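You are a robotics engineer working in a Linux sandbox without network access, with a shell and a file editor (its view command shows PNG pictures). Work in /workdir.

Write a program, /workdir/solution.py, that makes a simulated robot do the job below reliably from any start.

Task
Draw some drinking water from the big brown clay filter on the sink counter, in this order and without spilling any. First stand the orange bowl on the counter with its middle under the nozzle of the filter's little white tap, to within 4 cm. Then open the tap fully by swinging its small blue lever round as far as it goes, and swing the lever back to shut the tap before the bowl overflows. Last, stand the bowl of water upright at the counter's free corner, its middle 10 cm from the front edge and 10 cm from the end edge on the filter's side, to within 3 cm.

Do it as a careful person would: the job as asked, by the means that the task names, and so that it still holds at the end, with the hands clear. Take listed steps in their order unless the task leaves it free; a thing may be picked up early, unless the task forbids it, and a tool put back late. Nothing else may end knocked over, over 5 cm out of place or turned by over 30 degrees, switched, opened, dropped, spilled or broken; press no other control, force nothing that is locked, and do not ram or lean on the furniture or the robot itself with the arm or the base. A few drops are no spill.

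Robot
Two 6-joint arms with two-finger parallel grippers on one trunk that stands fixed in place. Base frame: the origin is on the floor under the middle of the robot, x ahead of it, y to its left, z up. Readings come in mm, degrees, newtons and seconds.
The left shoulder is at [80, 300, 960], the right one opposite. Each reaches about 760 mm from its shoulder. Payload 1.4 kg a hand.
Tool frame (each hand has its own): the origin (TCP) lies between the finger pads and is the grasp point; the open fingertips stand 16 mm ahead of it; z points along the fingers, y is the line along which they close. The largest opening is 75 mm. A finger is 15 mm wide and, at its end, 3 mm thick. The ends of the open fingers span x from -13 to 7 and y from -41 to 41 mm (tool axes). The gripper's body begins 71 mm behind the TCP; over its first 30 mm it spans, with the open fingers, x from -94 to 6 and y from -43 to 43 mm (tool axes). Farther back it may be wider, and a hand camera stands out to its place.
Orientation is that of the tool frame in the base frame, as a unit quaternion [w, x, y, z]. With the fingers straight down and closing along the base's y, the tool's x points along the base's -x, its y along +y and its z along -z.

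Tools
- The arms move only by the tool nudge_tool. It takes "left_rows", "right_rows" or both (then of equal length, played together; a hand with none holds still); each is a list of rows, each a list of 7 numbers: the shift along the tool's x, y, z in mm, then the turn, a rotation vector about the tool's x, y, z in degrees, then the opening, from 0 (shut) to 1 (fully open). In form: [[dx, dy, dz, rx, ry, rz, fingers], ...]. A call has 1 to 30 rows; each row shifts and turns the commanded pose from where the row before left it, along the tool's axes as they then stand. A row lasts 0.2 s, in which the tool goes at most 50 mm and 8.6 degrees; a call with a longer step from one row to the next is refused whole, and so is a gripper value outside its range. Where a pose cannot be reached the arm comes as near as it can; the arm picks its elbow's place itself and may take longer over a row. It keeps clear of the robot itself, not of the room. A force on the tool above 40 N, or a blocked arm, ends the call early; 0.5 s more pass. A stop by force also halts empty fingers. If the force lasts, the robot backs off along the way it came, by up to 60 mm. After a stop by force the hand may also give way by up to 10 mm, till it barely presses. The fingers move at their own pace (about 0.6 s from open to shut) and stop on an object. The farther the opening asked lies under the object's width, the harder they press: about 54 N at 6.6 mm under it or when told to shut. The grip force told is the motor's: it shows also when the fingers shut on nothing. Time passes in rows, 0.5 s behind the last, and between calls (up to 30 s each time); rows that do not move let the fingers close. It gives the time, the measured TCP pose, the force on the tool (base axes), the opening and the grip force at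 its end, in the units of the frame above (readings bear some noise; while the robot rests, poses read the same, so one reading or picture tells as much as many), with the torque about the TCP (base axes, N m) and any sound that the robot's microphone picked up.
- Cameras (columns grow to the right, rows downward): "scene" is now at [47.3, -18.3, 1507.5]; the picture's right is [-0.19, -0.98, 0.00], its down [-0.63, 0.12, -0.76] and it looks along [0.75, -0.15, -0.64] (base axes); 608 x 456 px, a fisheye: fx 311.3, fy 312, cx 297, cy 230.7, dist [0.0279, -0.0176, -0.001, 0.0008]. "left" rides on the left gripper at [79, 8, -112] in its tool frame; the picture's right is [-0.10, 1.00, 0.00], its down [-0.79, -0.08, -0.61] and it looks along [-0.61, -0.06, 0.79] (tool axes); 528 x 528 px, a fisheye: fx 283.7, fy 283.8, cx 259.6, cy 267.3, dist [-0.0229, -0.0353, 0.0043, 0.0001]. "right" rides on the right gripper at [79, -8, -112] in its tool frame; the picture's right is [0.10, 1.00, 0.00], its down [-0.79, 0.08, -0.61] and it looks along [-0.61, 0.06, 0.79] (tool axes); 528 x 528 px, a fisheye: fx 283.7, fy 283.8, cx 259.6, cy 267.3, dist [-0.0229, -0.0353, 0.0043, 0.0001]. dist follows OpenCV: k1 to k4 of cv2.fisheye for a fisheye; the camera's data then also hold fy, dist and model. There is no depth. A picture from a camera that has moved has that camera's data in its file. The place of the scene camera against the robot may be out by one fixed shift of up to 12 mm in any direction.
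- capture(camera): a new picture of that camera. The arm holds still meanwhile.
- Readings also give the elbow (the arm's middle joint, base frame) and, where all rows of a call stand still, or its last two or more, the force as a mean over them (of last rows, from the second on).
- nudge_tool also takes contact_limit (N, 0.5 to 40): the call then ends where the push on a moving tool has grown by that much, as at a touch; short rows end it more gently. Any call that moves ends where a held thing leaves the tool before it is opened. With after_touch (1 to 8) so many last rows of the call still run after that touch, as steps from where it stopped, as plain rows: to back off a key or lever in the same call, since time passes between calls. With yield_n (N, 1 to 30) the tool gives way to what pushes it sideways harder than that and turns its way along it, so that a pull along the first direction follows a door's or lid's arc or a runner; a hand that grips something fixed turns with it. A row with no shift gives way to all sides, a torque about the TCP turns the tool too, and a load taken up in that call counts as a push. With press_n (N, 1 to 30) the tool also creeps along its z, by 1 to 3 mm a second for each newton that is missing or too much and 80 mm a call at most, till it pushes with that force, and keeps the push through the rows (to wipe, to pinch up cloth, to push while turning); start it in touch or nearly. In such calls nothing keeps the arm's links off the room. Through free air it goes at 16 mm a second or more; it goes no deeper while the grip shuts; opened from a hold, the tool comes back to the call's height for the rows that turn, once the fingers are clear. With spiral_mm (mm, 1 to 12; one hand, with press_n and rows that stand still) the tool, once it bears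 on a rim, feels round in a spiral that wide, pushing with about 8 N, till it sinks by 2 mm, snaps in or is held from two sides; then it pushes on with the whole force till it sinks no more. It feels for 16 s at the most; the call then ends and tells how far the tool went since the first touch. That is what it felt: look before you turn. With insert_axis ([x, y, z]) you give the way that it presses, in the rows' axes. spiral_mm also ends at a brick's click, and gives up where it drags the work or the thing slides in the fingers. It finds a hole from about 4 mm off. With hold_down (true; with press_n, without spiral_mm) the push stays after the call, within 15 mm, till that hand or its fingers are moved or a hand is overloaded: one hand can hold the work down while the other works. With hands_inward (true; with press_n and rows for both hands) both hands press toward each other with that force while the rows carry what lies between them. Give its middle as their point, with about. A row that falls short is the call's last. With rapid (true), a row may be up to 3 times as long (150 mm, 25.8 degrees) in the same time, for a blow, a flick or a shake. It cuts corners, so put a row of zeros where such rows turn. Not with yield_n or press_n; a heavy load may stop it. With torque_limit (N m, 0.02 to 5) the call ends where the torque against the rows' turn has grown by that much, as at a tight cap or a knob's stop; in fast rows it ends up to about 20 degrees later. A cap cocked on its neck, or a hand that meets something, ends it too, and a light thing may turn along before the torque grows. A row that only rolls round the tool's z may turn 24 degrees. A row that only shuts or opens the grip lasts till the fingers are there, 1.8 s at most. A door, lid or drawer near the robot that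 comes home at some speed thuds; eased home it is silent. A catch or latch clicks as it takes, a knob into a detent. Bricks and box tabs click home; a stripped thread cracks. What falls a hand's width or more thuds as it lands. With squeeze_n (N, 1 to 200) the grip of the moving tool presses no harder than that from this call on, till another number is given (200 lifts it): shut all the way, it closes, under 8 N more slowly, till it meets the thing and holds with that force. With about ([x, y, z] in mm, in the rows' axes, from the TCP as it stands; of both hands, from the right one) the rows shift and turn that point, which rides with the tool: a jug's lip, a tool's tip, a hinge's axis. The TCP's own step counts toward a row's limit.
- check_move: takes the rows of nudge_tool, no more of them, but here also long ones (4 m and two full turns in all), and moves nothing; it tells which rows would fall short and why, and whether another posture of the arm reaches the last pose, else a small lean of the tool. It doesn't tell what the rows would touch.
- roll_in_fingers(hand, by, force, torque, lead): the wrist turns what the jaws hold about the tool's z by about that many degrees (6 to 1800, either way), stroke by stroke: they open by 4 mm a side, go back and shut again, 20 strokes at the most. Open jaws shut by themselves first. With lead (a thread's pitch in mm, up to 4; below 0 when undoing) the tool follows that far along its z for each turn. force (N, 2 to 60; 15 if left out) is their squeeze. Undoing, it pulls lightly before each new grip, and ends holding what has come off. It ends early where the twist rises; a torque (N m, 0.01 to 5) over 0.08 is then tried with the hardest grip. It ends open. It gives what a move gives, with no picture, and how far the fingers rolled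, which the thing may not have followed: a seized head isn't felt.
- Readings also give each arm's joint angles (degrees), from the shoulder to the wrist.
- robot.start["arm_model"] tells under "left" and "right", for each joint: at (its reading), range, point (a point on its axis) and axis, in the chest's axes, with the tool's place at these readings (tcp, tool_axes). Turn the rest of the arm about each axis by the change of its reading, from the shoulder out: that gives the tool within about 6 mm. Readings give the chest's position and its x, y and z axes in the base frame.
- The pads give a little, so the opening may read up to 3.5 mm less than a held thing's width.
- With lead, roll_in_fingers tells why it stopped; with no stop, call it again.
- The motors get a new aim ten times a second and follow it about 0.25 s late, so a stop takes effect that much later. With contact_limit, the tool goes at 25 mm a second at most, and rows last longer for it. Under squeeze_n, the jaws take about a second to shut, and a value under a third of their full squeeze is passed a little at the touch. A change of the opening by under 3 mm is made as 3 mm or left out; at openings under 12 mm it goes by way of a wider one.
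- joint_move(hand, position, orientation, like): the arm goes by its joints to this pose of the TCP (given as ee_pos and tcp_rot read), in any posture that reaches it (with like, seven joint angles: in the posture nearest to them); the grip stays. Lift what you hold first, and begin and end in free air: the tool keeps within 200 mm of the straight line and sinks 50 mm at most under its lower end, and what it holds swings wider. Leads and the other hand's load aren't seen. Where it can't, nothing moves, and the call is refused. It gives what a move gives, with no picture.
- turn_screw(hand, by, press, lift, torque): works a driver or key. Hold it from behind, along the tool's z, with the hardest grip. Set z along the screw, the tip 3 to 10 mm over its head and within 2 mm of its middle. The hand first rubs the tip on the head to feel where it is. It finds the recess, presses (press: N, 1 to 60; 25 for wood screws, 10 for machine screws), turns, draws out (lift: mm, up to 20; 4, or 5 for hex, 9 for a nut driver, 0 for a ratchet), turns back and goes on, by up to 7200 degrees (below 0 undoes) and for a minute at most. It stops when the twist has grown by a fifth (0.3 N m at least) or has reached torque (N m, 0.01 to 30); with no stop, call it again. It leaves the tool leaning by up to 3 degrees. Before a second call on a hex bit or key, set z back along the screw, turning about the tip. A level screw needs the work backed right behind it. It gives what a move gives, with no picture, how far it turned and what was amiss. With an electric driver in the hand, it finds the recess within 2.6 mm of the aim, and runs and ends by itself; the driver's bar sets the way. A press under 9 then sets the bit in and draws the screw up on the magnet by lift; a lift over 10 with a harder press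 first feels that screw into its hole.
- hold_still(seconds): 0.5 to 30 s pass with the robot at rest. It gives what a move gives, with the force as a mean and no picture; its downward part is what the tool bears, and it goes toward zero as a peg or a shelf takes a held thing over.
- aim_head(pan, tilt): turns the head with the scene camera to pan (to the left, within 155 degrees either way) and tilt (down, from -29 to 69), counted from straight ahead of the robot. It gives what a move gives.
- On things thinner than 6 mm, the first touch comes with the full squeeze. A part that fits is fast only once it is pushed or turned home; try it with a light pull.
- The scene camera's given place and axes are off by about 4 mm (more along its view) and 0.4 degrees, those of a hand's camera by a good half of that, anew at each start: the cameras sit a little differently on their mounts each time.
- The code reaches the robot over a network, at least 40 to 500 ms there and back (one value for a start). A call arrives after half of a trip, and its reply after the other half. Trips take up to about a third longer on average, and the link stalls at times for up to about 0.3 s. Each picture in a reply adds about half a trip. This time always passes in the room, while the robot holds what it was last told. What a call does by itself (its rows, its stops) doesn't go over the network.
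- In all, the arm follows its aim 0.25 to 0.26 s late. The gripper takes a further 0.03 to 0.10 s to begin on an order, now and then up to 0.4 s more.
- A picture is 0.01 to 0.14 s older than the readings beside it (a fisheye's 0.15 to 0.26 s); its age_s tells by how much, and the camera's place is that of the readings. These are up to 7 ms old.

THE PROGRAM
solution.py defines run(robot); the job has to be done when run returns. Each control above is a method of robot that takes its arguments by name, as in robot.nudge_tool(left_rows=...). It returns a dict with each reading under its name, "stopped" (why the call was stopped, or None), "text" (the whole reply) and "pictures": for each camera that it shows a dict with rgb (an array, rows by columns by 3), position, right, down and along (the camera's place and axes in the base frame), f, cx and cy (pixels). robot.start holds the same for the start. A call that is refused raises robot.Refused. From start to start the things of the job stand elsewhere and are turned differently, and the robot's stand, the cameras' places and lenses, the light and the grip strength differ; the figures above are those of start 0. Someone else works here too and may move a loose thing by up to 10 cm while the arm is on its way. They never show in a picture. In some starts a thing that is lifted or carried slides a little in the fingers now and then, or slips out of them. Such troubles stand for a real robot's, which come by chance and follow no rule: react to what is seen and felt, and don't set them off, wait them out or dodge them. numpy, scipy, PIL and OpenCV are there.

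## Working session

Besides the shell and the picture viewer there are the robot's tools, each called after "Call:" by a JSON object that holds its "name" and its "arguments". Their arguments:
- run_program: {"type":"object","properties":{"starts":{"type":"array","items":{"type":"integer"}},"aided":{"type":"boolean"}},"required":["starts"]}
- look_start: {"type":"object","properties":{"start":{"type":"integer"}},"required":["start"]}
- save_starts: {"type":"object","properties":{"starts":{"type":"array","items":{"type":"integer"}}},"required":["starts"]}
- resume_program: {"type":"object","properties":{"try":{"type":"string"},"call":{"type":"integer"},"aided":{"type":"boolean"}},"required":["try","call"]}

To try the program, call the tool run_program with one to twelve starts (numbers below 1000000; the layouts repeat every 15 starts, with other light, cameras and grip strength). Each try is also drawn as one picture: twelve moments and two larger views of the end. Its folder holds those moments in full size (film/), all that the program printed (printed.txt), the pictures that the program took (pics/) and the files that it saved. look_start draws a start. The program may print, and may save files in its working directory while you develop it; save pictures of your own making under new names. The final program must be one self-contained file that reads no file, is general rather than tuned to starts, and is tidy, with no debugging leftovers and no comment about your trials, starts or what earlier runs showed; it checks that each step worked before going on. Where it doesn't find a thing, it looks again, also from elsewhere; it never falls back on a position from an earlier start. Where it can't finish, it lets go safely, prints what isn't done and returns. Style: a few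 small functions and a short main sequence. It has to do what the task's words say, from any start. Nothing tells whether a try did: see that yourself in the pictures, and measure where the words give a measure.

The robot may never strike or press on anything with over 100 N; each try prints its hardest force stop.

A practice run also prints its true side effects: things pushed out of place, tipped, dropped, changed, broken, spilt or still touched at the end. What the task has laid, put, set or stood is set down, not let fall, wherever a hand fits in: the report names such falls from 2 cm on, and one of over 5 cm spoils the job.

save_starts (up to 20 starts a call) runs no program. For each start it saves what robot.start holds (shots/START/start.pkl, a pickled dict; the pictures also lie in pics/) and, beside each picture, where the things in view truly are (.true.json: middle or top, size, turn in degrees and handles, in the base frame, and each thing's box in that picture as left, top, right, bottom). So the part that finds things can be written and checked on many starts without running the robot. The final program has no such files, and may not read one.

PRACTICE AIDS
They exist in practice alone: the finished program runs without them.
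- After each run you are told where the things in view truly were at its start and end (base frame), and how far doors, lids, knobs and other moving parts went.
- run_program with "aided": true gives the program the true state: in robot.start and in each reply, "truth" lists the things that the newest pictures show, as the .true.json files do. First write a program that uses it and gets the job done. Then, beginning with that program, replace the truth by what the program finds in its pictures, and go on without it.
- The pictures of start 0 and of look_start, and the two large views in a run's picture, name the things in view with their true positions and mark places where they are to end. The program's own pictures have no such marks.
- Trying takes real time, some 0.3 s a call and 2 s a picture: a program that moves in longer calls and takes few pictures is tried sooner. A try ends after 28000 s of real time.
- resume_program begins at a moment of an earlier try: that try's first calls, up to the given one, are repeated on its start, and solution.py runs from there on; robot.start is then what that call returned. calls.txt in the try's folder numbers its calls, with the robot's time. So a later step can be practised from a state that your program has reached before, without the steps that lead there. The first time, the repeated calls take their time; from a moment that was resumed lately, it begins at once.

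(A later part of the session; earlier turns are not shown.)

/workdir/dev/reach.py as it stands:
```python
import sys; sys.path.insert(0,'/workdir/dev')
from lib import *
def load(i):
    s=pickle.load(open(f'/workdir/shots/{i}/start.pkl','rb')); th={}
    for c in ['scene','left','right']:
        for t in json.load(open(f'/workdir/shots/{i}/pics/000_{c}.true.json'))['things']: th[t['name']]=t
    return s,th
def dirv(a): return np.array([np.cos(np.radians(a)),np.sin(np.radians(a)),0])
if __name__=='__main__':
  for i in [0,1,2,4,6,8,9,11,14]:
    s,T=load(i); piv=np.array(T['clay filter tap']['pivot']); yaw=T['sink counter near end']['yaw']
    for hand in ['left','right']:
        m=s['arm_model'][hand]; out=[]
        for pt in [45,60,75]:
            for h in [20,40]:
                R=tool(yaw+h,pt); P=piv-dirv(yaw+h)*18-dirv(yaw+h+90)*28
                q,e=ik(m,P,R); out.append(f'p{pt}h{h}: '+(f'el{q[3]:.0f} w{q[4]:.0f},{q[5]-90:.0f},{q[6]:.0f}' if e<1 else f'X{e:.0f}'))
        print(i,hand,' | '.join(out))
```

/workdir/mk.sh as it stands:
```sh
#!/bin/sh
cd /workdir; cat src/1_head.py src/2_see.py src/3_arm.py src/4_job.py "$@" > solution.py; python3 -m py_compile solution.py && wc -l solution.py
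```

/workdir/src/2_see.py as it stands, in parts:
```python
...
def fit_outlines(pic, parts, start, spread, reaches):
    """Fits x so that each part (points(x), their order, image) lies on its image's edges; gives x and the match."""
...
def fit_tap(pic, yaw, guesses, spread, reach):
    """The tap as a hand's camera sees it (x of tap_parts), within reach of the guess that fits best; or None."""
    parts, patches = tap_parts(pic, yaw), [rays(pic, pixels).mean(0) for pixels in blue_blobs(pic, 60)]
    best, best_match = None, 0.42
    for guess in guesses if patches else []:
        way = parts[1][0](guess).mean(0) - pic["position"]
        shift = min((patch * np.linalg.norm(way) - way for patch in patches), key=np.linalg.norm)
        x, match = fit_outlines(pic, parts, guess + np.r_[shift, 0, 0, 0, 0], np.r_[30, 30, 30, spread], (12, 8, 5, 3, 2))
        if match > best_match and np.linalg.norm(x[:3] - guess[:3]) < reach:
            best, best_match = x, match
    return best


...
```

```bash
cd /workdir && cat src/3_arm.py src/4_job.py; cat dev/hooks.py dev/faults.py
```

```text
# ---------------------------------------------------------------- moving

class Arm:
    """One arm, moved in straight lines with the play of its joints allowed for."""

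    def __init__(self, robot, side):
        self.robot, self.side, self.name = robot, side, "left" if side == LEFT else "right"
        self.state, self.opening, self.lag, self.lead = robot.start, 1.0, np.zeros(6), np.zeros(6)

    def reading(self, name):
        return np.array(self.state[f"{self.name}_{name}"], float)

    @property
    def position(self):
        return self.reading("ee_pos")

    @property
    def axes(self):
        return Rotation.from_quat(np.roll(self.reading("tcp_rot"), -1)).as_matrix()

    def picture(self):
        return self.robot.capture(camera=self.name)["pictures"][self.name]

    def nudge(self, rows):
        self.state = self.robot.nudge_tool(**{f"{self.name}_rows": rows})

    def stretch(self, point, axes):
        """How far the wrist is from the shoulder at this pose."""
        return np.linalg.norm(point + axes @ WRIST - SHOULDER * [1, self.side, 1])

    def jacobian(self, angles):
        """The tool's shift and turn for one degree at each joint."""
        model = {key: np.array(value) for key, value in self.robot.start["arm_model"][self.name].items()}
        axes, shift, lines = np.eye(3), np.zeros(3), []
        for axis, point, change in zip(model["axis"][JOINTS], model["point"][JOINTS], angles - model["at"][JOINTS]):
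            lines.append((axes @ axis, axes @ point + shift))
            axes, shift = axes @ turn(axis * change), shift + axes @ (point - turn(axis * change) @ point)
        tcp = axes @ model["tcp"] + shift
        return np.array([np.r_[np.radians(np.cross(axis, tcp - point)), axis] for axis, point in lines]).T

    def lead_for(self, step, angles):
        """The joints' turns for a step, and how far the command must then lead the tool to overcome their friction."""
        jacobian = self.jacobian(angles)
        turns = np.linalg.lstsq(jacobian, step, rcond=1e-2)[0]
        play = PLAY + PLAY_BY_REACH * np.abs(jacobian[2])
        self.lag = np.clip(self.lag + 5 * turns, -play, play)
        return turns, jacobian @ self.lag

    def stroke(self, points, axes, speed):
        """One pass through the points; tells whether it ran to its end and left the hand free."""
        position, now, angles, rows = self.position, self.axes, self.reading("joint angles")[JOINTS], []
        for point in points:
            move = np.r_[point - position, Rotation.from_matrix(axes @ now.T).as_rotvec(degrees=True)]
            count = 1 + int(max(np.linalg.norm(move[:3]) / (0.2 * speed), np.linalg.norm(move[3:]) / 4.5))
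            for _ in range(count):
                turns, lead = self.lead_for(move / count, angles)
                step = (move / count + lead - self.lead).reshape(2, 3) @ turn(self.lead[3:]) @ now
                rows.append([*step.ravel().tolist(), self.opening])
                now, angles, self.lead = turn(move[3:] / count) @ now, angles + turns, lead
            position = point
        for first in range(0, len(rows), 30):
            self.nudge(rows[first:first + 30])
            if self.state["stopped"] or np.linalg.norm(self.reading("ft_force")) > BLOCKED:
                return False
        return True

    def go(self, point, axes, speed=120, within=10):
        """Goes to the pose, correcting by the readings; tells whether it got there."""
        for _ in range(4):
            if not self.stroke([point], axes, speed):
                return False
            if np.linalg.norm(self.position - point) < within:
                return True
        return np.linalg.norm(self.position - point) < within + 4

    def park(self):
        """Takes the hand up and back to where it hides nothing from the head."""
        place = PARK * [1, self.side, 1]
        if self.position[2] < RIM_Z + 30:
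            self.go(at_height(self.position, RIM_Z + 60), self.axes, within=25)
        if np.linalg.norm(self.position - place) > 30:
            self.go(place, hand_axes(0, 50), within=30)

    def grip(self, opening):
        self.opening = opening
        self.nudge([[0, 0, 0, 0, 0, 0, opening]])

    def wait_till(self, time):
        if time - self.state["t"] > 0.5:
            self.state = self.robot.hold_still(seconds=float(time - self.state["t"]))

    def holds(self):
        return self.opening == 0 and self.reading("opening") > 0.5


def park(arms):
    for arm in arms:
        arm.park()


def handiest(arms, poses):
    """The arm that has to stretch least for its poses(arm); the other one makes way."""
    best = min(arms, key=lambda arm: max(arm.stretch(*pose) for pose in poses(arm)))
    park(arm for arm in arms if arm is not best)
    return best


class Head:
    """The head camera, which looks about when a thing is not in its view."""

    def __init__(self, robot):
        self.robot, self.aim = robot, None

    def find(self, finder, *known, views=HEAD_VIEWS):
        for view in views:
            if view != self.aim:
                self.aim = view
                self.robot.aim_head(pan=view[0], tilt=view[1])
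            found = finder(self.robot.capture(camera="scene")["pictures"]["scene"], *known)
            if found is not None:
                return found
        return None


# ---------------------------------------------------------------- the bowl

def rim_grip(arm, site, rim, up=0, back=0):
    """The pose that pinches the bowl's wall to the hand's left of its middle, or a pose above and behind that one."""
    heading = site.yaw + (35 if arm.side == LEFT else 80)
    return rim + 60 * toward(heading + 90) - back * toward(heading) + (up - 10) * UP, hand_axes(heading, 56, WALL_LEAN)


def take_bowl(arm, site, rim):
    """Closes in on the rim, looking anew at each stop, and pinches it; gives where it was if it is then held."""
    near = False
    for _ in range(6):
        arm.opening = 0.55
        if not arm.go(*rim_grip(arm, site, rim, *((55, 15) if near else (90, 70))), within=5 if near else 15):
            break
        seen = rim_from_hand(arm.picture())
        if seen is None or gap(seen, rim) > 2 * RIM_RADIUS:
            break
        rim, moved = seen, np.linalg.norm(seen - rim)
        if near and moved < 12:
            if arm.go(*rim_grip(arm, site, rim, 28), 60, 4) and arm.go(*rim_grip(arm, site, rim), 40, 2.5):
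                arm.grip(0)
            break
        near = moved < 45
    return rim if arm.holds() else None


def carry_bowl(arm, shift):
    """Lifts the bowl just off the counter and moves it by the shift, unless it slips; never presses down on it."""
    start, axes = arm.position + LIFT * UP, arm.axes
    arm.go(start, axes, 45, 4)
    width = arm.reading("opening")
    for place in [*np.linspace(start, start + shift, 2 + int(np.linalg.norm(shift) / 50))[1:], start + shift]:
        firm = arm.holds() and arm.reading("opening") > width - 2.5 and gap(arm.position, place) < 70
        if not (firm and arm.stroke([at_height(place, max(place[2], arm.position[2]))], axes, 45)):
            return


def leave_bowl(arm):
    """Lowers a held bowl till the counter bears it, opens the fingers, lifts them off the rim and draws back."""
    place, axes, step = arm.position, arm.axes, 5
    for height in place[2] - np.arange(step, 60, step):
        lowered = arm.holds() and arm.stroke([at_height(place, arm.position[2] - step)], axes, 25)
        if not lowered or arm.position[2] - height > 6:
            break
    arm.grip(0.55)
    above, axes = arm.position + 42 * UP, arm.axes
    if not any(arm.go(above, axes, 50, 6) for _ in range(2)):
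        raise Failed("the hand does not come free of the bowl")
    arm.go(above - 85 * axes[:, 2], axes, within=20)


def find_bowl(arms, head, site):
    rim = head.find(rim_from_head, site, views=HEAD_VIEWS[:1])
    if rim is None:
        park(arms)
        rim = head.find(rim_from_head, site)
    if rim is None:
        raise Failed("the bowl is not to be seen")
    return rim


def move_bowl(arms, head, site, rim, goal):
    """One try at taking the bowl to the goal; it ends with the bowl on the counter and the hand clear."""
    arm = handiest(arms, lambda arm: [rim_grip(arm, site, place) for place in (rim, goal)])
    try:
        taken = take_bowl(arm, site, rim)
        if taken is not None:
            held = head.find(rim_from_head, site, views=HEAD_VIEWS[:1])
            if held is None or gap(held, taken) > 40:
                held = rim if gap(rim, taken) < 30 else taken
            carry_bowl(arm, at_height(goal - held, 0))
    finally:
        leave_bowl(arm)


def place_bowl(arms, head, site, goal, within, short):
    """Stands the bowl at the goal, aiming so much short of it; takes it up again till the head sees it there."""
    tries, rim = 7, find_bowl(arms, head, site)
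    while gap(rim, goal) > within:
        if not tries:
            raise Failed("the bowl could not be brought to its place")
        move_bowl(arms, head, site, rim, at_height(goal, RIM_Z) - short * toward(site.yaw))
        tries, rim = tries - 1, find_bowl(arms, head, site)


# ---------------------------------------------------------------- the tap

class Lever:
    """Works the tap's lever with an open hand as a fork: its left finger opens, its right finger shuts.

    A fingertip's place is told from the pivot: so far out toward the hand, and so far to the right.
    The arm gives way sideways, so a swing aims well beyond the stop. Leaning on the lever like that,
    the finger then slides slowly out to its end, where it has the most leverage, and comes clear.
    """

    SLANT, CLEAR = 30, 47
    OPENING = [(21, -5), (15, 10), (14, 42), (17, 50), (20, 55), (23, 55), (27, 55), (32, 55)]
    SHUTTING = [(3, 24), (12, 6), (19, -20), (20, -42), (23, -42), (27, -42), (31, -42), (36, -42)]

    def __init__(self, arms, site):
        self.yaw, self.axes = site.yaw, hand_axes(site.yaw + self.SLANT, 90)
        self.tap, self.angle, self.picture = np.r_[site.tap, 0, 0, 0], 0, None
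        poses = [(self.tcp(*tip, finger), self.axes)
                 for path, finger in ((self.OPENING, LEFT), (self.SHUTTING, RIGHT)) for tip in path]
        self.arm = handiest(arms, lambda arm: poses)

    def tcp(self, out, right, finger=LEFT):
        return self.tap[:3] - self.axes @ [0, right + finger * HALF_OPEN, out + TIP_AHEAD] - 3 * UP

    def around(self, out):
        """The hand's place for having the lever midway between the fingers."""
        return self.tcp(out, 0.4 * LEVER_END * np.sin(np.radians(self.angle - self.SLANT)) - HALF_OPEN)

    def look(self, angles, spread, reach):
        """Fits the tap anew near where it was, from these guesses of the lever's angle; tells whether it is seen."""
        self.picture = self.arm.picture()
        fit = fit_tap(self.picture, self.yaw, [np.r_[self.tap, angle] for angle in angles], spread, reach)
        if fit is not None:
            self.tap, self.angle = fit[:6], fit[6]
        return fit is not None

    def approach(self):
        """Brings the hand up to the shut lever; tells whether it is there, with the bowl seen under the nozzle."""
        self.arm.opening, under = 1.0, False
        for out, up, within, reach in ((105, 30, 15, 80), (60, 0, 5, 35), (self.OPENING[0][0], 0, 3, 20)):
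            if not (self.arm.go(self.around(out) + up * UP, self.axes, 100, within)
                    and self.look([0], [2, 2, 2, 0.1], reach)):
                return False
            rim = rim_from_hand(self.picture)
            if rim is not None:
                under = gap(rim, self.tap) < 42
        return under

    def swing(self, path, finger, again):
        """Swings the lever along the path, deeper in if it is done again, and looks; tells whether it is seen."""
        path = [(out - 4 * again, right) for out, right in path]
        path += [(self.CLEAR, 0.8 * path[-1][1]), (self.CLEAR, 8 - finger * HALF_OPEN)]
        if self.arm.go(self.around(path[0][0]), self.axes, 60, 3):
            self.arm.stroke([self.tcp(*tip, finger) for tip in path], self.axes, 55)
            self.angle = LEVER_OPEN
        self.back_off(self.CLEAR)
        for right in (None, -38, -20):
            if right:
                self.arm.go(self.tcp(55, right), self.axes, within=6)
            if self.look([0, LEVER_OPEN / 2, LEVER_OPEN], [0.2, 0.2, 0.2, 30], 15):
                return True
        return False

    def back_off(self, out):
        """Draws the fingers straight back if they are nearer to the pivot than that."""
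        ahead = (self.arm.position - self.tcp(out, 0)) @ self.axes[:, 2]
        if ahead > 6:
            self.arm.go(self.arm.position - ahead * self.axes[:, 2], self.axes)


def open_tap(lever):
    """Swings the lever to its stop and lets the water run."""
    for attempt in range(4):
        if lever.angle < SEEN_SHUT:
            end = lever.arm.state["t"] + FILL_TIME
        seen = lever.swing(lever.OPENING, LEFT, again=attempt > 0)
        if (seen and lever.angle > LEVER_OPEN) or (lever.angle >= SEEN_SHUT and lever.arm.state["t"] > end):
            break
    if not seen or lever.angle < SEEN_OPEN:
        raise Failed("the lever is not seen at its stop")
    lever.arm.wait_till(end)


def shut_tap(lever):
    """Swings the lever back till it is seen shut, and takes the hand away."""
    for attempt in range(5):
        if lever.angle >= SEEN_SHUT:
            lever.swing(lever.SHUTTING, RIGHT, again=attempt % 2 == 1)
    lever.back_off(110)
    if lever.angle >= SEEN_SHUT:
        raise Failed("the lever is not seen shut")


# ---------------------------------------------------------------- the job

def bowl_under_tap(arms, head):
    """Stands the bowl under the nozzle and brings a hand to the lever; gives the site and the lever."""
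    for _ in range(3):
        park(arms)
        site = head.find(find_site)
        if site is None:
            raise Failed("the tap and the counter's corner are not to be seen")
        place_bowl(arms, head, site, site.tap, within=32, short=28)
        lever = Lever(arms, site)
        if lever.approach():
            return site, lever
        lever.back_off(110)
    raise Failed("the hand does not find the tap with the bowl under it")


def draw_water(lever):
    try:
        open_tap(lever)
    finally:
        shut_tap(lever)


def run(robot):
    arms, head = [Arm(robot, LEFT), Arm(robot, RIGHT)], Head(robot)
    to_do = ["stand the bowl under the tap", "open and shut the tap", "stand the bowl at the corner"]
    try:
        site, lever = bowl_under_tap(arms, head)
        to_do.pop(0)
        draw_water(lever)
        to_do.pop(0)
        place_bowl(arms, head, site, site.corner + 100 * (toward(site.yaw) + toward(site.yaw + 90)), within=16, short=5)
    except (Failed, robot.Refused) as trouble:
        print(f"Not done: {', '.join(to_do)} ({trouble}).")
    park(arms)


# ======== DEV HOOKS
import pickle, sys
np.set_printoptions(precision=1, suppress=True, linewidth=170)
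_S = dict(n=0, t=0, truth={}, match=[], calls=[], log=[])
def _note(r):
    _S['t'] = r.get('t', _S['t'])
    for t in r.get('truth', []) or []: _S['truth'][t['name']] = t
def _wrap(obj, name, after):
    f = getattr(obj, name) if not isinstance(obj, dict) else obj[name]
    def g(*a, **k):
        out = f(*a, **k); after(out, *a, **k); return out
    if isinstance(obj, dict): obj[name] = g
    else: setattr(obj, name, g)
def _p(*a): _S['log'].append(' '.join(map(str, ('%6.1f' % _S['t'], *a))))
def _stroke(ok, arm, points, axes, speed):
    _note(arm.state)
    _p(' stroke', arm.name[0], np.array(points[-1]), 'err', arm.position - points[-1], 'rot %.1f' % np.linalg.norm(Rotation.from_matrix(axes @ arm.axes.T).as_rotvec(degrees=True)),
       'F', arm.reading('ft_force'), 'open', arm.reading('opening'), 'elbow %.0f' % arm.reading('joint angles')[3], '' if ok else 'STOPPED ' + str(arm.state['stopped']),
       [l for l in arm.state['text'].split('\n') if 'sound' in l or 'reach' in l] or '')
_wrap(Arm, 'stroke', _stroke)
_wrap(Arm, 'go', lambda ok, *a, **k: ok or _p(' GO FAILED'))
_wrap(Arm, 'grip', lambda o, arm, op: _p('grip', op, arm.reading('opening'), arm.reading('finger_force')))
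G = globals()
_wrap(G, 'fit_outlines', lambda o, *a: _S['match'].append((o[0].round(1).tolist(), round(float(o[1]), 2))))
def _m():
    m, _S['match'] = _S['match'], []; return m
def _b():
    t = _S['truth'].get('bowl'); return t and (t['centre'], t['tilt'])
for _k in ('head', 'hand'):
    _wrap(G, 'rim_from_' + _k, lambda o, pic, *a, _k=_k: _p('RIM', _k, _m(), 'NONE' if o is None else '', 'true', _b(), 'snap', _S['n']))
_wrap(G, 'fit_tap', lambda o, *a: _p('TAP', o, [(x[6], m) for x, m in _m()], 'true', _S['truth'].get('clay filter tap', {}).get('now'), 'snap', _S['n']))
_wrap(G, 'find_site', lambda o, *a: _p('SITE', o, 'true', _S['truth'].get('clay filter tap', {}).get('pivot')))
for _n in ('take_bowl', 'carry_bowl', 'leave_bowl', 'place_bowl', 'open_tap', 'shut_tap'):
    _wrap(G, _n, lambda o, *a, _n=_n, **k: _p('==', _n, o))
class _Robot:
    def __init__(s, r): s._r = r
    def __getattr__(s, n): return getattr(s._r, n)
    def capture(s, camera):
        r = s._r.capture(camera=camera); _note(r); _S['n'] += 1
        pickle.dump({'reply': dict(r), 'cam': camera, 'tag': ''}, open('snap%02d.pkl' % _S['n'], 'wb')); return r
    def nudge_tool(s, **k):
        r = s._r.nudge_tool(**k); _S['calls'].append((k, {a: b for a, b in r.items() if a != 'pictures'})); return r
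_run = run
def run(robot):
    try:
        _note(robot.start); _run(_Robot(robot))
        r = _Robot(robot); r.capture('scene'); _p('END', _b())
    finally:
        open('log.txt', 'w').write('\n'.join(_S['log']) + '\n')
        pickle.dump(({a: b for a, b in robot.start.items() if a != 'pictures'}, _S['calls']), open('calls.pkl', 'wb'))

# ======== FAULTS
_F = dict(find=0, carry=0, n=None)
_find_bowl, _carry, _run2, _st = find_bowl, carry_bowl, run, Arm.stroke
def find_bowl(arms, head, site):
    rim = _find_bowl(arms, head, site); _F['find'] += 1
    if _F['find'] == 1:
        a = _F['rng'].uniform(45, 290); rim = rim + 95 * toward(a); _p('FAULT moved', a)
    return rim
def carry_bowl(arm, shift):
    _F['carry'] += 1
    _F['n'] = int(_F['rng'].integers(2, 6)) if _F['carry'] in (1, 3, 4) else None
    _carry(arm, shift); _F['n'] = None
def _slipping(arm, points, axes, speed):
    if _F['n'] is not None:
        _F['n'] -= 1
        if _F['n'] == 0:
            _p('FAULT slip'); arm.grip(0.16); arm.grip(0)
    return _st(arm, points, axes, speed)
Arm.stroke = _slipping
def run(robot):
    _F['rng'] = np.random.default_rng(int(abs(robot.start['left_ee_pos'][0] * 10 + robot.start['right_ee_pos'][1] * 70)))
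    _run2(robot)
```

```bash
cd /workdir && python3 - <<'E'
p='src/2_see.py';s=open(p).read()
old="""        x, match = fit_outlines(pic, parts, guess + np.r_[shift, 0, 0, 0, 0], np.r_[30, 30, 30, spread], (12, 8, 5, 3, 2))
"""
new="""        start = guess + np.r_[shift, 0, 0, 0, 0]
        x, match = fit_outlines(pic, parts, start, np.r_[30, 30, 30, spread], (12, 8, 5, 3, 2))
"""
assert old in s
open(p,'w').write(s.replace(old,new))
E
./mk.sh dev/hooks.py dev/faults.py; awk 'length>120' src/*.py
```

```text
724 solution.py
```

Call:
{"name": "run_program", "arguments": {"starts": [204,3170,101,102,108,111,612344,908888,105], "aided": true}}

```text
start 204: the program ran to its end; ended at 120 s after 80 calls; force stops 0; side effects: none; picture: runs/027_start204/film.png
truly, at the start (base frame, mm): bowl middle [607.0, 52.0, 898.0], turned -162.0 degrees; sink counter near end top [573.0, -64.0, 870.0], turned -45.0 degrees; clay filter tap middle [615.0, -141.0, 1026.0], turned to 0.0 degrees (shut 0.0, open 80.0); clay water filter middle [732.0, -258.0, 995.0], turned -135.0 degrees
truly, at the end (base frame, mm): bowl middle [475.0, -108.0, 898.0], turned -158.0 degrees; sink counter near end top [573.0, -64.0, 870.0], turned -45.0 degrees; clay filter tap middle [615.0, -141.0, 1026.0], turned to 0.0 degrees (shut 0.0, open 80.0); clay water filter middle [732.0, -258.0, 995.0], turned -135.0 degrees; clay filter top chamber middle [750.0, -276.0, 1220.0], turned -135.0 degrees
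truly, parts that move: clay filter tap turns from 0 (shut) to 80 (open) degrees: 0 at the start, 0 to 80 on the way, 0 at the end; sink window lever turns from 0 (shut) to 60 (open) degrees: -0 at the start, -0 to -0 on the way, -0 at the end

start 3170: the program ran to its end; ended at 118 s after 96 calls; force stops 0; side effects: none; picture: runs/027_start3170/film.png
truly, at the start (base frame, mm): bowl middle [506.0, 168.0, 898.0], turned -129.0 degrees; sink counter near end top [502.0, 78.0, 870.0], turned -45.0 degrees; clay filter tap middle [544.0, 0.0, 1026.0], turned to 0.0 degrees (shut 0.0, open 80.0); clay water filter middle [661.0, -116.0, 995.0], turned -135.0 degrees; clay filter top chamber middle [679.0, -134.0, 1220.0], turned -135.0 degrees
truly, at the end (base frame, mm): bowl middle [398.0, 31.0, 898.0], turned -157.0 degrees; sink counter near end top [502.0, 78.0, 870.0], turned -45.0 degrees; clay filter tap middle [544.0, 0.0, 1026.0], turned to -0.0 degrees (shut 0.0, open 80.0); clay water filter middle [661.0, -116.0, 995.0], turned -135.0 degrees; clay filter top chamber middle [679.0, -134.0, 1220.0], turned -135.0 degrees
truly, parts that move: clay filter tap turns from 0 (shut) to 80 (open) degrees: 0 at the start, 0 to 80 on the way, -0 at the end; sink window lever turns from 0 (shut) to 60 (open) degrees: -0 at the start, -0 to -0 on the way, -0 at the end

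start 101: the program ran to its end; ended at 176 s after 140 calls; force stops 0; side effects: none; picture: runs/027_start101/film.png
truly, at the start (base frame, mm): bowl middle [564.0, 171.0, 898.0], turned 14.0 degrees; sink counter near end top [600.0, 110.0, 870.0], turned 0.0 degrees; clay filter tap middle [685.0, 85.0, 1026.0], turned to 0.0 degrees (shut 0.0, open 80.0); used coffee cup middle [752.0, 388.0, 760.0], turned 70.0 degrees
truly, at the end (base frame, mm): bowl middle [563.0, 12.0, 898.0], turned 11.0 degrees; sink counter near end top [600.0, 110.0, 870.0], turned 0.0 degrees; clay filter tap middle [685.0, 85.0, 1026.0], turned to -0.0 degrees (shut 0.0, open 80.0)
truly, parts that move: clay filter tap turns from 0 (shut) to 80 (open) degrees: 0 at the start, 0 to 80 on the way, -0 at the end; sink window lever turns from 0 (shut) to 60 (open) degrees: -0 at the start, -0 to -0 on the way, -0 at the end

start 102: the program ran to its end; ended at 104 s after 81 calls; force stops 0; side effects: none; picture: runs/027_start102/film.png
truly, at the start (base frame, mm): bowl middle [614.0, -2.0, 898.0], turned 125.0 degrees; sink counter near end top [573.0, -64.0, 870.0], turned -45.0 degrees; clay filter tap middle [615.0, -141.0, 1026.0], turned to 0.0 degrees (shut 0.0, open 80.0); clay water filter middle [732.0, -258.0, 995.0], turned -135.0 degrees
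truly, at the end (base frame, mm): bowl middle [469.0, -100.0, 898.0], turned 127.0 degrees; sink counter near end top [573.0, -64.0, 870.0], turned -45.0 degrees; clay filter tap middle [615.0, -141.0, 1026.0], turned to -0.0 degrees (shut 0.0, open 80.0); clay filter top chamber middle [750.0, -276.0, 1220.0], turned -135.0 degrees; clay water filter middle [732.0, -258.0, 995.0], turned -135.0 degrees
truly, parts that move: clay filter tap turns from 0 (shut) to 80 (open) degrees: 0 at the start, 0 to 80 on the way, -0 at the end; sink window lever turns from 0 (shut) to 60 (open) degrees: -0 at the start, -0 to -0 on the way, -0 at the end

start 108: the program ran to its end; ended at 121 s after 73 calls; force stops 0; side effects: none; picture: runs/027_start108/film.png
truly, at the start (base frame, mm): bowl middle [571.0, 291.0, 898.0], turned 76.0 degrees; sink counter near end top [573.0, 219.0, 870.0], turned -45.0 degrees; clay filter tap middle [615.0, 141.0, 1026.0], turned to 0.0 degrees (shut 0.0, open 80.0)
truly, at the end (base frame, mm): bowl middle [478.0, 171.0, 898.0], turned 75.0 degrees; sink counter near end top [573.0, 219.0, 870.0], turned -45.0 degrees; clay filter tap middle [615.0, 141.0, 1026.0], turned to -0.0 degrees (shut 0.0, open 80.0)
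truly, parts that move: clay filter tap turns from 0 (shut) to 80 (open) degrees: 0 at the start, 0 to 80 on the way, -0 at the end

start 111: the program ran to its end; ended at 134 s after 114 calls; force stops 0; side effects: spilled 2 ml, and the words allow no drop; picture: runs/027_start111/film.png
truly, at the start (base frame, mm): bowl middle [624.0, 204.0, 898.0], turned 165.0 degrees; sink counter near end top [643.0, 148.0, 870.0], turned -45.0 degrees; clay filter tap middle [686.0, 71.0, 1026.0], turned to 0.0 degrees (shut 0.0, open 80.0)
truly, at the end (base frame, mm): bowl middle [543.0, 99.0, 898.0], turned 168.0 degrees; sink counter near end top [643.0, 148.0, 870.0], turned -45.0 degrees; clay filter tap middle [686.0, 71.0, 1026.0], turned to -0.0 degrees (shut 0.0, open 80.0)
truly, parts that move: clay filter tap turns from 0 (shut) to 80 (open) degrees: 0 at the start, 0 to 80 on the way, -0 at the end

start 612344: the program ran to its end; ended at 110 s after 80 calls; force stops 0; side effects: none; picture: runs/027_start612344/film.png
truly, at the start (base frame, mm): bowl middle [646.0, 267.0, 898.0], turned -78.0 degrees; sink counter near end top [608.0, 184.0, 870.0], turned -45.0 degrees; clay filter tap middle [651.0, 106.0, 1026.0], turned to 0.0 degrees (shut 0.0, open 80.0)
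truly, at the end (base frame, mm): bowl middle [517.0, 138.0, 898.0], turned -46.0 degrees; sink counter near end top [608.0, 184.0, 870.0], turned -45.0 degrees; clay filter tap middle [651.0, 106.0, 1026.0], turned to -0.0 degrees (shut 0.0, open 80.0)
truly, parts that move: clay filter tap turns from 0 (shut) to 80 (open) degrees: 0 at the start, 0 to 80 on the way, -0 at the end

start 908888: the program ran to its end; ended at 157 s after 106 calls; force stops 0; side effects: none; picture: runs/027_start908888/film.png
truly, at the start (base frame, mm): bowl middle [459.0, 192.0, 898.0], turned 3.0 degrees; sink counter near end top [502.0, 148.0, 870.0], turned -45.0 degrees; clay filter tap middle [544.0, 71.0, 1026.0], turned to 0.0 degrees (shut 0.0, open 80.0); clay water filter middle [661.0, -46.0, 995.0], turned -135.0 degrees
truly, at the end (base frame, mm): bowl middle [411.0, 100.0, 898.0], turned 23.0 degrees; sink counter near end top [502.0, 148.0, 870.0], turned -45.0 degrees; clay filter tap middle [544.0, 71.0, 1026.0], turned to -0.0 degrees (shut 0.0, open 80.0)
truly, parts that move: clay filter tap turns from 0 (shut) to 80 (open) degrees: 0 at the start, 0 to 80 on the way, -0 at the end

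start 105: the program ran to its end; ended at 103 s after 75 calls; force stops 0; side effects: none; picture: runs/027_start105/film.png
truly, at the start (base frame, mm): bowl middle [574.0, 25.0, 898.0], turned -68.0 degrees; sink counter near end top [573.0, 7.0, 870.0], turned -45.0 degrees; clay filter tap middle [615.0, -71.0, 1026.0], turned to 0.0 degrees (shut 0.0, open 80.0); clay water filter middle [732.0, -187.0, 995.0], turned -135.0 degrees
truly, at the end (base frame, mm): bowl middle [472.0, -35.0, 898.0], turned -82.0 degrees; sink counter near end top [573.0, 7.0, 870.0], turned -45.0 degrees; clay filter tap middle [615.0, -71.0, 1026.0], turned to -0.0 degrees (shut 0.0, open 80.0)
truly, parts that move: clay filter tap turns from 0 (shut) to 80 (open) degrees: 0 at the start, 0 to 80 on the way, -0 at the end; sink window lever turns from 0 (shut) to 60 (open) degrees: -0 at the start, -0 to -0 on the way, -0 at the end
```

```bash
cd /workdir && python3 dev/score.py 'runs/027*'; cut -c1-200 runs/027_start111/log.txt | sed -n '1,400p' | grep -n -v 'xx' | tail -120
```

```text
027_start101 L11 under [-24.   1.] end [-7.  2.] takes lllll fails 0 gofail 0 stop 0 reach 0 lever ['83.1/80.0', '-0.2/-0.0'] minelbow 53 held [7.4, 4.5, 7.7, 8.3, 0.0, 7.0, 4.2, 7.0]
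027_start102 L12 under [-14.   6.] end [-17.   1.] takes lr fails 0 gofail 0 stop 0 reach 0 lever ['83.3/80.0', '0.9/-0.0'] minelbow 39 held [2.1, 1.6, 8.2]
027_start105 L0 under [-24.  -0.] end [-12.  -1.] takes lr fails 0 gofail 0 stop 0 reach 0 lever ['83.1/80.0', '0.4/-0.0'] minelbow 64 held [6.5, 1.9, 7.8]
027_start108 L3 under [-21. -10.] end [-3. -1.] takes ll fails 0 gofail 0 stop 0 reach 0 lever ['84.3/80.0', '0.6/-0.0'] minelbow 73 held [6.2, 4.9, 7.0]
027_start111 L6 under [-21.  -3.] end [-6. -6.] takes llll fails 0 gofail 0 stop 0 reach 0 lever ['83.3/80.0', '-0.1/-0.0'] minelbow 55 held [5.7, 1.8, 5.1, 6.0, 0.0, 3.6, 2.1]
027_start204 L9 under [-9.  5.] end [-7. -1.] takes lr fails 0 gofail 0 stop 0 reach 0 lever ['82.4/80.0', '-0.1/-0.0'] minelbow 35 held [2.2, 1.5, 6.8]
027_start3170 L5 under [-15.   5.] end [-10.  -6.] takes lll fails 0 gofail 0 stop 0 reach 0 lever ['83.2/80.0', '-0.6/-0.0'] minelbow 73 held [6.5, 1.7, 5.8, 5.8, 6.1]
027_start612344 L14 under [-21.  10.] end [-2.  4.] takes ll fails 0 gofail 0 stop 0 reach 0 lever ['87./80.0', '0.1/-0.0'] minelbow 72 held [3.7, 1.5, 2.6]
027_start908888 L8 under [-25.   2.] end [0. 1.] takes llll fails 0 gofail 0 stop 0 reach 0 lever ['82.2/80.0', '-0.1/-0.0'] minelbow 74 held [6.3, 0.0, 7.0, 7.8, 0.0, 7.2, 2.3]
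16:  19.1 grip 0 5.7 53.9
17:  19.1 == take_bowl [624.3 204.9 914.8]
18:  19.1 RIM head [([633.4, 213.1], 0.82)]  true ([622.0, 207.0, 901.0], 6) snap 6
19:  21.5  stroke l [635.5 262.3 923.8] err [-3.2  2.1 -8.4] rot 1.9 F [-1.3 -0.3 -4.5] open 5.7 elbow 88  
20:  22.5  stroke l [635.5 262.3 923.8] err [ 1.5 -0.4  4.1] rot 0.8 F [ 0.1 -0.8 -2.1] open 4.5 elbow 88  
21:  23.3  stroke l [635.5 262.3 923.8] err [-1.3  1.4 -1.7] rot 0.2 F [-4.   0.  -1.3] open 4.5 elbow 88  
22:  23.3 FAULT slip
23:  23.3 grip 0.16 12.3 0.0
24:  23.3 grip 0 1.8 53.8
25:  27.5  stroke l [652.3 218.6 923.8] err [ 2.3 -0.9  2.2] rot 0.4 F [4.4 1.  0. ] open 1.8 elbow 82  
26:  27.5 == carry_bowl None
27:  28.5  stroke l [654.6 217.7 921. ] err [-0.6  0.  -0.4] rot 0.3 F [-6.3  1.1  1.5] open 1.8 elbow 83  
28:  29.4  stroke l [654.6 217.7 915.6] err [ 2.  -0.4  5.1] rot 0.8 F [-5.3  0.4  1.2] open 1.8 elbow 83  
29:  30.4  stroke l [654.6 217.7 915.7] err [ 2.3 -0.3  4.5] rot 0.9 F [1.2 1.1 1.8] open 1.8 elbow 83  
30:  30.4 grip 0.55 40.8 0.0
31:  33.2  stroke l [656.9 217.3 962. ] err [-0.5 -0.6 -5.6] rot 1.0 F [ 4.8  0.1 -2.2] open 40.8 elbow 77  
32:  34.6  stroke l [ 589.5  246.7 1004.7] err [ 0.9 -1.5  2.4] rot 0.5 F [7.3 0.1 1.2] open 40.8 elbow 93  
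33:  34.6 == leave_bowl None
34:  34.6 RIM head [([661.0, 155.5], 1.0)]  true ([653.0, 153.0, 898.0], 0) snap 7
35:  35.5  stroke l [ 603.   227.2 1006. ] err [-1.3  3.2 -1.1] rot 0.3 F [-5.6  0.7 -2.1] open 40.8 elbow 87  
36:  35.5 RIM hand [([651.3, 153.2, 912.2, 0.4, 1.6], 1.0), ([651.3, 153.0, 912.1, 0.5, 1.6], 1.0)]  true ([653.0, 153.0, 898.0], 0) snap 8
37:  36.9  stroke l [647.5 214.9 957.2] err [-1.4 -0.3 -0.9] rot 0.8 F [-8.8  1.4 -0.5] open 40.8 elbow 79  
38:  36.9 RIM hand [([653.9, 154.9, 915.1, 0.5, 1.4], 1.0), ([653.6, 154.8, 915.2, 0.7, 1.4], 0.95)]  true ([653.0, 153.0, 898.0], 0) snap 9
39:  38.4  stroke l [664.8 213.9 933.1] err [ 0.9  1.1 -0.3] rot 0.4 F [-5.7  0.6  1.5] open 40.8 elbow 76  
40:  39.7  stroke l [664.8 213.9 905.1] err [ 0.  -2.5  0.8] rot 0.4 F [ 0.1 -0.2  2. ] open 40.8 elbow 80  
41:  40.5  stroke l [664.8 213.9 905.1] err [-0.8 -0.  -1.8] rot 0.4 F [-2.9 -0.1  1.5] open 40.8 elbow 79  
42:  40.5 grip 0 5.1 53.9
43:  40.5 == take_bowl [653.9 154.9 915.1]
44:  40.5 RIM head [([661.0, 161.3], 0.78)]  true ([649.0, 158.0, 901.0], 5) snap 10
45:  42.6  stroke l [665.2 213.3 922.4] err [-4.   0.6 -9.5] rot 1.1 F [-5.1  0.1 -2.8] open 5.1 elbow 78  
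46:  43.6  stroke l [665.2 213.3 922.4] err [-0.1  0.5  3.1] rot 0.3 F [ 0.8  0.3 -2.1] open 5.1 elbow 76  
47:  45.2  stroke l [676.6 173.7 925.5] err [1.7 1.5 2.5] rot 0.7 F [-0.5  2.  -1. ] open 5.1 elbow 70  
48:  46.8  stroke l [688.1 134.2 928. ] err [-0.1  0.6 -1.9] rot 0.4 F [-5.7  0.9 -1.6] open 5.1 elbow 62  
49:  47.6  stroke l [688.1 134.2 926.1] err [ 0.9 -1.   1. ] rot 0.5 F [ 1.6 -0.5  1.5] open 5.1 elbow 62  
50:  47.6 == carry_bowl None
51:  48.5  stroke l [689.  133.2 922.1] err [-0.8  0.   0. ] rot 0.4 F [-1.3  0.9  1.7] open 5.1 elbow 63  
52:  49.6  stroke l [689.  133.2 917.1] err [-0.2  0.2 -0.9] rot 0.3 F [-8.5  1.7  0.9] open 5.1 elbow 64  
53:  50.6  stroke l [689.  133.2 911.2] err [0.2 1.7 0.4] rot 0.2 F [-5.4  1.2  0.8] open 5.1 elbow 64  
54:  51.6  stroke l [689.  133.2 906.6] err [-0.5 -1.7  0.1] rot 0.2 F [0.4 0.3 0.7] open 5.1 elbow 65  
55:  52.7  stroke l [689.  133.2 901.7] err [2.4 0.2 4.8] rot 0.7 F [-7.9  0.4  0.6] open 5.1 elbow 65  
56:  53.6  stroke l [689.  133.2 901.5] err [ 2.8 -1.8  5.3] rot 1.4 F [ 6.6 -1.4  2.7] open 4.8 elbow 66  
57:  53.6 grip 0.55 40.8 0.1
58:  56.2  stroke l [689.3 131.2 943.6] err [ 0.1  0.  -1.1] rot 0.2 F [ 0.3  0.3 -2.4] open 40.8 elbow 60  
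59:  57.6  stroke l [623.  160.8 987.8] err [ 1.  -1.1  3.9] rot 0.8 F [10.1 -2.6  0.5] open 40.8 elbow 82  
60:  57.6 == leave_bowl None
61:  57.6 RIM head [([686.9, 76.1], 1.0)]  true ([679.0, 74.0, 898.0], 0) snap 11
62:  57.6 == place_bowl None
63:  60.2  stroke l [ 588.7  101.1 1054. ] err [-0.2  1.3 -1.6] rot 0.8 F [ 2.9 -0.7  1. ] open 75.0 elbow 113  
64:  60.2 TAP [ 692.7   67.4 1010.     1.6    1.     0.7    0. ] [(0.0, 0.66)] true 0.0 snap 12
65:  60.2 RIM hand [([680.9, 81.0, 911.4, 1.3, 0.8], 0.63), ([681.7, 80.8, 911.1, 1.0, 0.5], 0.62)] NONE true ([679.0, 74.0, 898.0], 0) snap 12
66:  61.8  stroke l [ 621.3   94.3 1007. ] err [-1.2 -1.7 -3.4] rot 0.4 F [-6.1  1.9  0.9] open 75.0 elbow 108  
67:  61.8 TAP [ 706.2   63.6 1010.5    2.9   -0.5    1.3    0. ] [(0.0, 0.63)] true 0.0 snap 13
68:  61.8 RIM hand [([676.3, 82.7, 911.7, 1.2, 1.2], 0.97), ([675.7, 81.3, 911.9, 1.4, 1.1], 0.87)]  true ([679.0, 74.0, 898.0], 0) snap 13
69:  63.3  stroke l [ 672.3   80.1 1007.5] err [-0.4  0.2  1.4] rot 0.1 F [-5.9  2.3  0.7] open 75.0 elbow 92  
70:  63.3 TAP [ 706.7   63.3 1014.1    2.3    0.3    1.8    0. ] [(0.0, 0.53)] true 0.0 snap 14
71:  63.3 RIM hand [([682.4, 81.2, 914.3, 1.2, 1.3], 0.98), ([682.2, 81.3, 914.4, 1.2, 1.3], 0.98)]  true ([679.0, 74.0, 898.0], 0) snap 14
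72:  64.4  stroke l [ 672.9   79.8 1011.1] err [0.4 0.3 1. ] rot 0.2 F [-4.5  1.5  1.4] open 75.0 elbow 91  
73:  69.6  stroke l [ 643.8   72.3 1011.1] err [0.4 0.8 0.2] rot 0.3 F [ 5.  -2.5 -0.7] open 75.0 elbow 99  
74:  69.6 TAP [ 702.5   65.3 1012.7    2.3    0.3    1.8   83.3] [(14.9, 0.2), (57.3, 0.3), (83.3, 0.53)] true 80.0 snap 15
75:  69.6 == open_tap None
76:  77.7  stroke l [ 681.2   59.7 1009.7] err [-0.5 -0.3 -1.7] rot 0.2 F [-7.6  3.2  0.5] open 75.0 elbow 86  
77:  83.2  stroke l [ 639.6   74.4 1009.7] err [ 0.5  1.7 -0.8] rot 0.2 F [-6.1  2.9  1.3] open 75.0 elbow 101  
78:  83.2 TAP [ 704.3   60.8 1012.4    2.3    0.3    1.8   -0.1] [(-0.1, 0.59), (43.7, 0.24), (86.4, 0.39)] true -0.0 snap 16
79:  84.8  stroke l [ 582.2   92.1 1008.9] err [0.5 0.3 3.4] rot 0.3 F [ 5.3 -2.  -1. ] open 75.0 elbow 118  
80:  84.8 == shut_tap None
81:  84.8 RIM head [([687.4, 76.3], 0.55), ([1545.1, 1218.4], 0.87)] NONE true ([679.0, 74.0, 898.0], 0) snap 17
82:  88.8  stroke l [ 330  345 1060] err [ 1.5 -0.5  0.6] rot 0.5 F [ 0.6 -2.2 -2.2] open 75.0 elbow 121  
83:  88.8 RIM head [([686.9, 76.2], 1.0)]  true ([679.0, 74.0, 898.0], 0) snap 18
84:  92.7  stroke l [ 628.9  147.9 1006. ] err [-1.3  2.9 -5.3] rot 0.9 F [-10.2   1.9  -2. ] open 40.8 elbow 76  
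85:  92.7 RIM hand [([677.6, 76.3, 912.4, 0.8, 1.4], 1.0), ([677.6, 76.2, 912.4, 0.7, 1.3], 0.98)]  true ([679.0, 74.0, 898.0], 0) snap 19
86:  94.1  stroke l [673.7 138.  957.4] err [2.2 0.4 3. ] rot 0.5 F [-3.6  1.5  1. ] open 40.8 elbow 64  
87:  94.1 RIM hand [([679.7, 75.7, 917.0, 0.6, 1.0], 0.98), ([679.8, 75.6, 917.0, 0.7, 0.9], 0.98)]  true ([679.0, 74.0, 898.0], 0) snap 20
88:  95.5  stroke l [690.6 134.7 935. ] err [-0.2 -0.8  0.5] rot 0.2 F [-12.8   3.2   0.3] open 40.8 elbow 60  
89:  96.9  stroke l [690.6 134.7 907. ] err [ 0.7  0.2 -1.1] rot 0.4 F [-3.6  0.9  1.5] open 40.8 elbow 65  
90:  96.9 grip 0 6.0 53.9
91:  96.9 == take_bowl [679.7  75.7 917. ]
92:  96.9 RIM head [([689.8, 78.5], 0.78)]  true ([676.0, 77.0, 901.0], 5) snap 21
93:  99.0  stroke l [691.3 133.7 923.5] err [ -3.8   1.7 -15. ] rot 2.1 F [-0.5 -0.1 -4.5] open 6.0 elbow 63  
94: 100.0  stroke l [691.3 133.7 923.5] err [-2.6  1.3 -6.7] rot 1.5 F [ 3.2  0.7 -4.9] open 6.0 elbow 62  
95: 100.0 FAULT slip
96: 100.0 grip 0.16 12.0 0.1
97: 100.0 grip 0 0.0 40.9
98: 103.1  stroke l [691.3 133.7 923.5] err [-0.6 -1.2  3.5] rot 0.5 F [-0.4 -0.1  4. ] open 0.0 elbow 63  
99: 103.1 == carry_bowl None
100: 103.1 grip 0.55 41.4 0.1
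101: 105.7  stroke l [689.1 132.2 966.6] err [-2.2 -0.5 -9.8] rot 1.5 F [-4.4  0.9 -2.3] open 41.4 elbow 56  
102: 106.6  stroke l [689.1 132.2 966.6] err [2.1 0.3 3.1] rot 0.9 F [ 7.7 -0.8 -1. ] open 41.4 elbow 55  
103: 108.0  stroke l [ 622.8  162.2 1010.6] err [ 1.7 -1.7  2.9] rot 0.7 F [ 9.  -2.4  1.6] open 41.4 elbow 78  
104: 108.0 == leave_bowl None
105: 108.0 RIM head [([691.8, 94.1], 1.0)]  true ([684.0, 93.0, 898.0], 0) snap 22
106: 109.0  stroke l [ 633.8  165.8 1006. ] err [-3.6  0.6 -3.5] rot 1.0 F [0.3 1.1 0.9] open 41.4 elbow 75  
107: 109.0 RIM hand [([683.1, 98.5, 912.7, 0.6, 1.5], 0.98), ([682.5, 98.7, 912.9, 0.7, 1.4], 0.98)]  true ([684.0, 93.0, 898.0], 0) snap 23
108: 110.4  stroke l [679.3 160.2 957.7] err [ 0.  -0.1 -2.4] rot 0.5 F [-12.9   0.7  -1.9] open 41.4 elbow 64  
109: 110.4 RIM hand [([685.9, 97.6, 916.2, 0.7, 1.2], 1.0), ([686.0, 97.4, 916.3, 0.7, 1.1], 0.98)]  true ([684.0, 93.0, 898.0], 0) snap 24
110: 111.8  stroke l [696.8 156.6 934.2] err [ 0.2  0.  -0. ] rot 0.4 F [-9.   2.1 -0.3] open 41.4 elbow 59  
111: 113.2  stroke l [696.8 156.6 906.2] err [ 0.3 -0.3  0.6] rot 0.2 F [-0.7  0.5  1.8] open 41.4 elbow 63  
112: 113.2 grip 0 3.6 54.1
113: 113.2 == take_bowl [685.9  97.6 916.2]
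114: 113.2 RIM head [([692.7, 100.3], 0.83)]  true ([682.0, 99.0, 900.0], 4) snap 25
115: 115.5  stroke l [698.6 155.5 924.9] err [ -5.5   1.2 -15.4] rot 2.9 F [-4.3  1.6 -3. ] open 3.6 elbow 61  
116: 116.5  stroke l [698.6 155.5 924.9] err [-3.6  1.9 -8.9] rot 1.5 F [ 6.7  0.  -0.6] open 3.6 elbow 62  
117: 116.5 FAULT slip
118: 116.5 grip 0.16 11.7 0.1
119: 116.5 grip 0 2.1 53.8
120: 119.2  stroke l [698.6 155.5 924.9] err [-0.6 -0.2  1. ] rot 0.4 F [-8.6  1.1  1.5] open 2.1 elbow 60  
121: 121.0  stroke l [652.7 157.2 925.9] err [ 1.4  3.5 -0.4] rot 0.7 F [ 8.4 -1.   0.2] open 2.1 elbow 82  
122: 122.8  stroke l [606.7 158.8 925.5] err [-0.1 -0.5 -0.5] rot 0.5 F [ 8.  -1.2  0.1] open 2.1 elbow 98  
123: 124.8  stroke l [560.8 160.5 925. ] err [-0.7  1.  -1.3] rot 0.1 F [-0.3  0.3  0.2] open 2.1 elbow 111  
124: 125.5  stroke l [560.8 160.5 924.9] err [-0.8  0.2 -0.8] rot 0.3 F [-1.2  0.9  0. ] open 2.1 elbow 111  
125: 125.5 == carry_bowl None
126: 126.5  stroke l [560.  160.7 919.1] err [ 1.1 -0.5  4. ] rot 0.4 F [-3.8  1.2  2.6] open 2.1 elbow 111  
127: 127.5  stroke l [560.  160.7 918.1] err [ 2.6 -1.6  4.3] rot 1.1 F [0.2 1.3 2.4] open 2.1 elbow 111  
128: 127.5 grip 0.55 41.1 0.0
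129: 130.0  stroke l [562.6 159.  964.4] err [ 1.5 -1.2  2.9] rot 0.8 F [ 0.5  0.3 -1.9] open 41.1 elbow 106  
130: 131.4  stroke l [ 495.   188.3 1006.9] err [-0.1 -0.4  2.6] rot 0.7 F [ 0.9 -1.  -1.6] open 41.1 elbow 117  
131: 131.4 == leave_bowl None
132: 131.4 RIM head [([548.4, 100.5], 1.0)]  true ([543.0, 99.0, 898.0], 0) snap 26
133: 131.4 == place_bowl None
134: 134.2  stroke l [ 330  345 1060] err [-0.6 -0.6 -1.4] rot 0.3 F [ 2.1 -1.9 -1.3] open 41.1 elbow 121  
135: 134.2 END ([543.0, 99.0, 898.0], 0)
```

View /workdir/runs/027_start111/film.png

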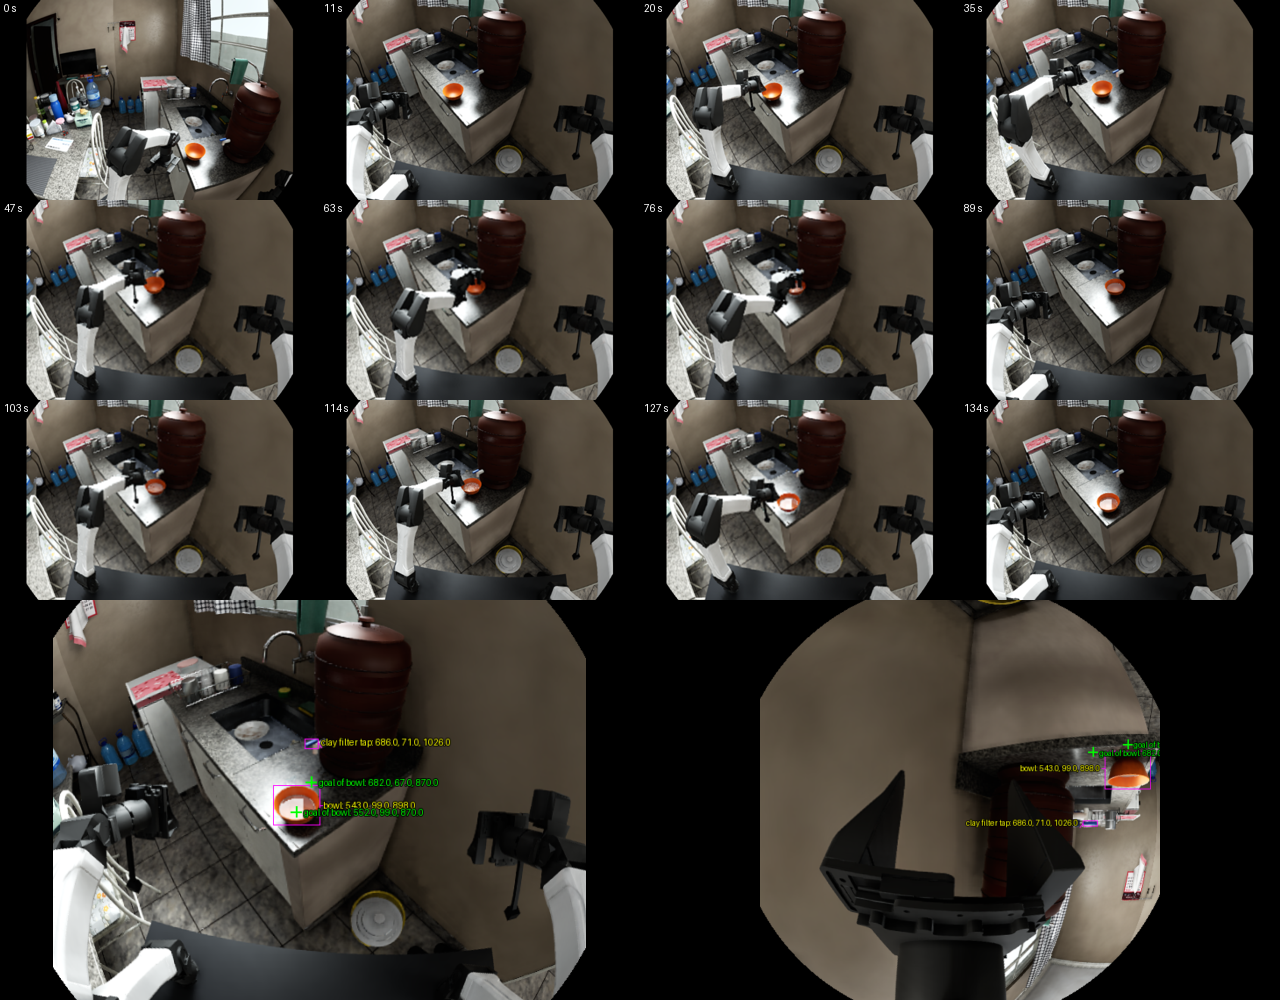

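```bash
cd /workdir && cp -r src old/src_027 && ./mk.sh && grep -n -i -E 'truth|pickle|open\(|HOOK|FAULT' solution.py; python3 -m pyflakes solution.py 2>&1 | head; md5sum solution.py
```

```text
649 solution.py
python3.13: No module named pyflakes
f3d0a38c1e0594807be2a8dd2afdbd34  solution.py
```

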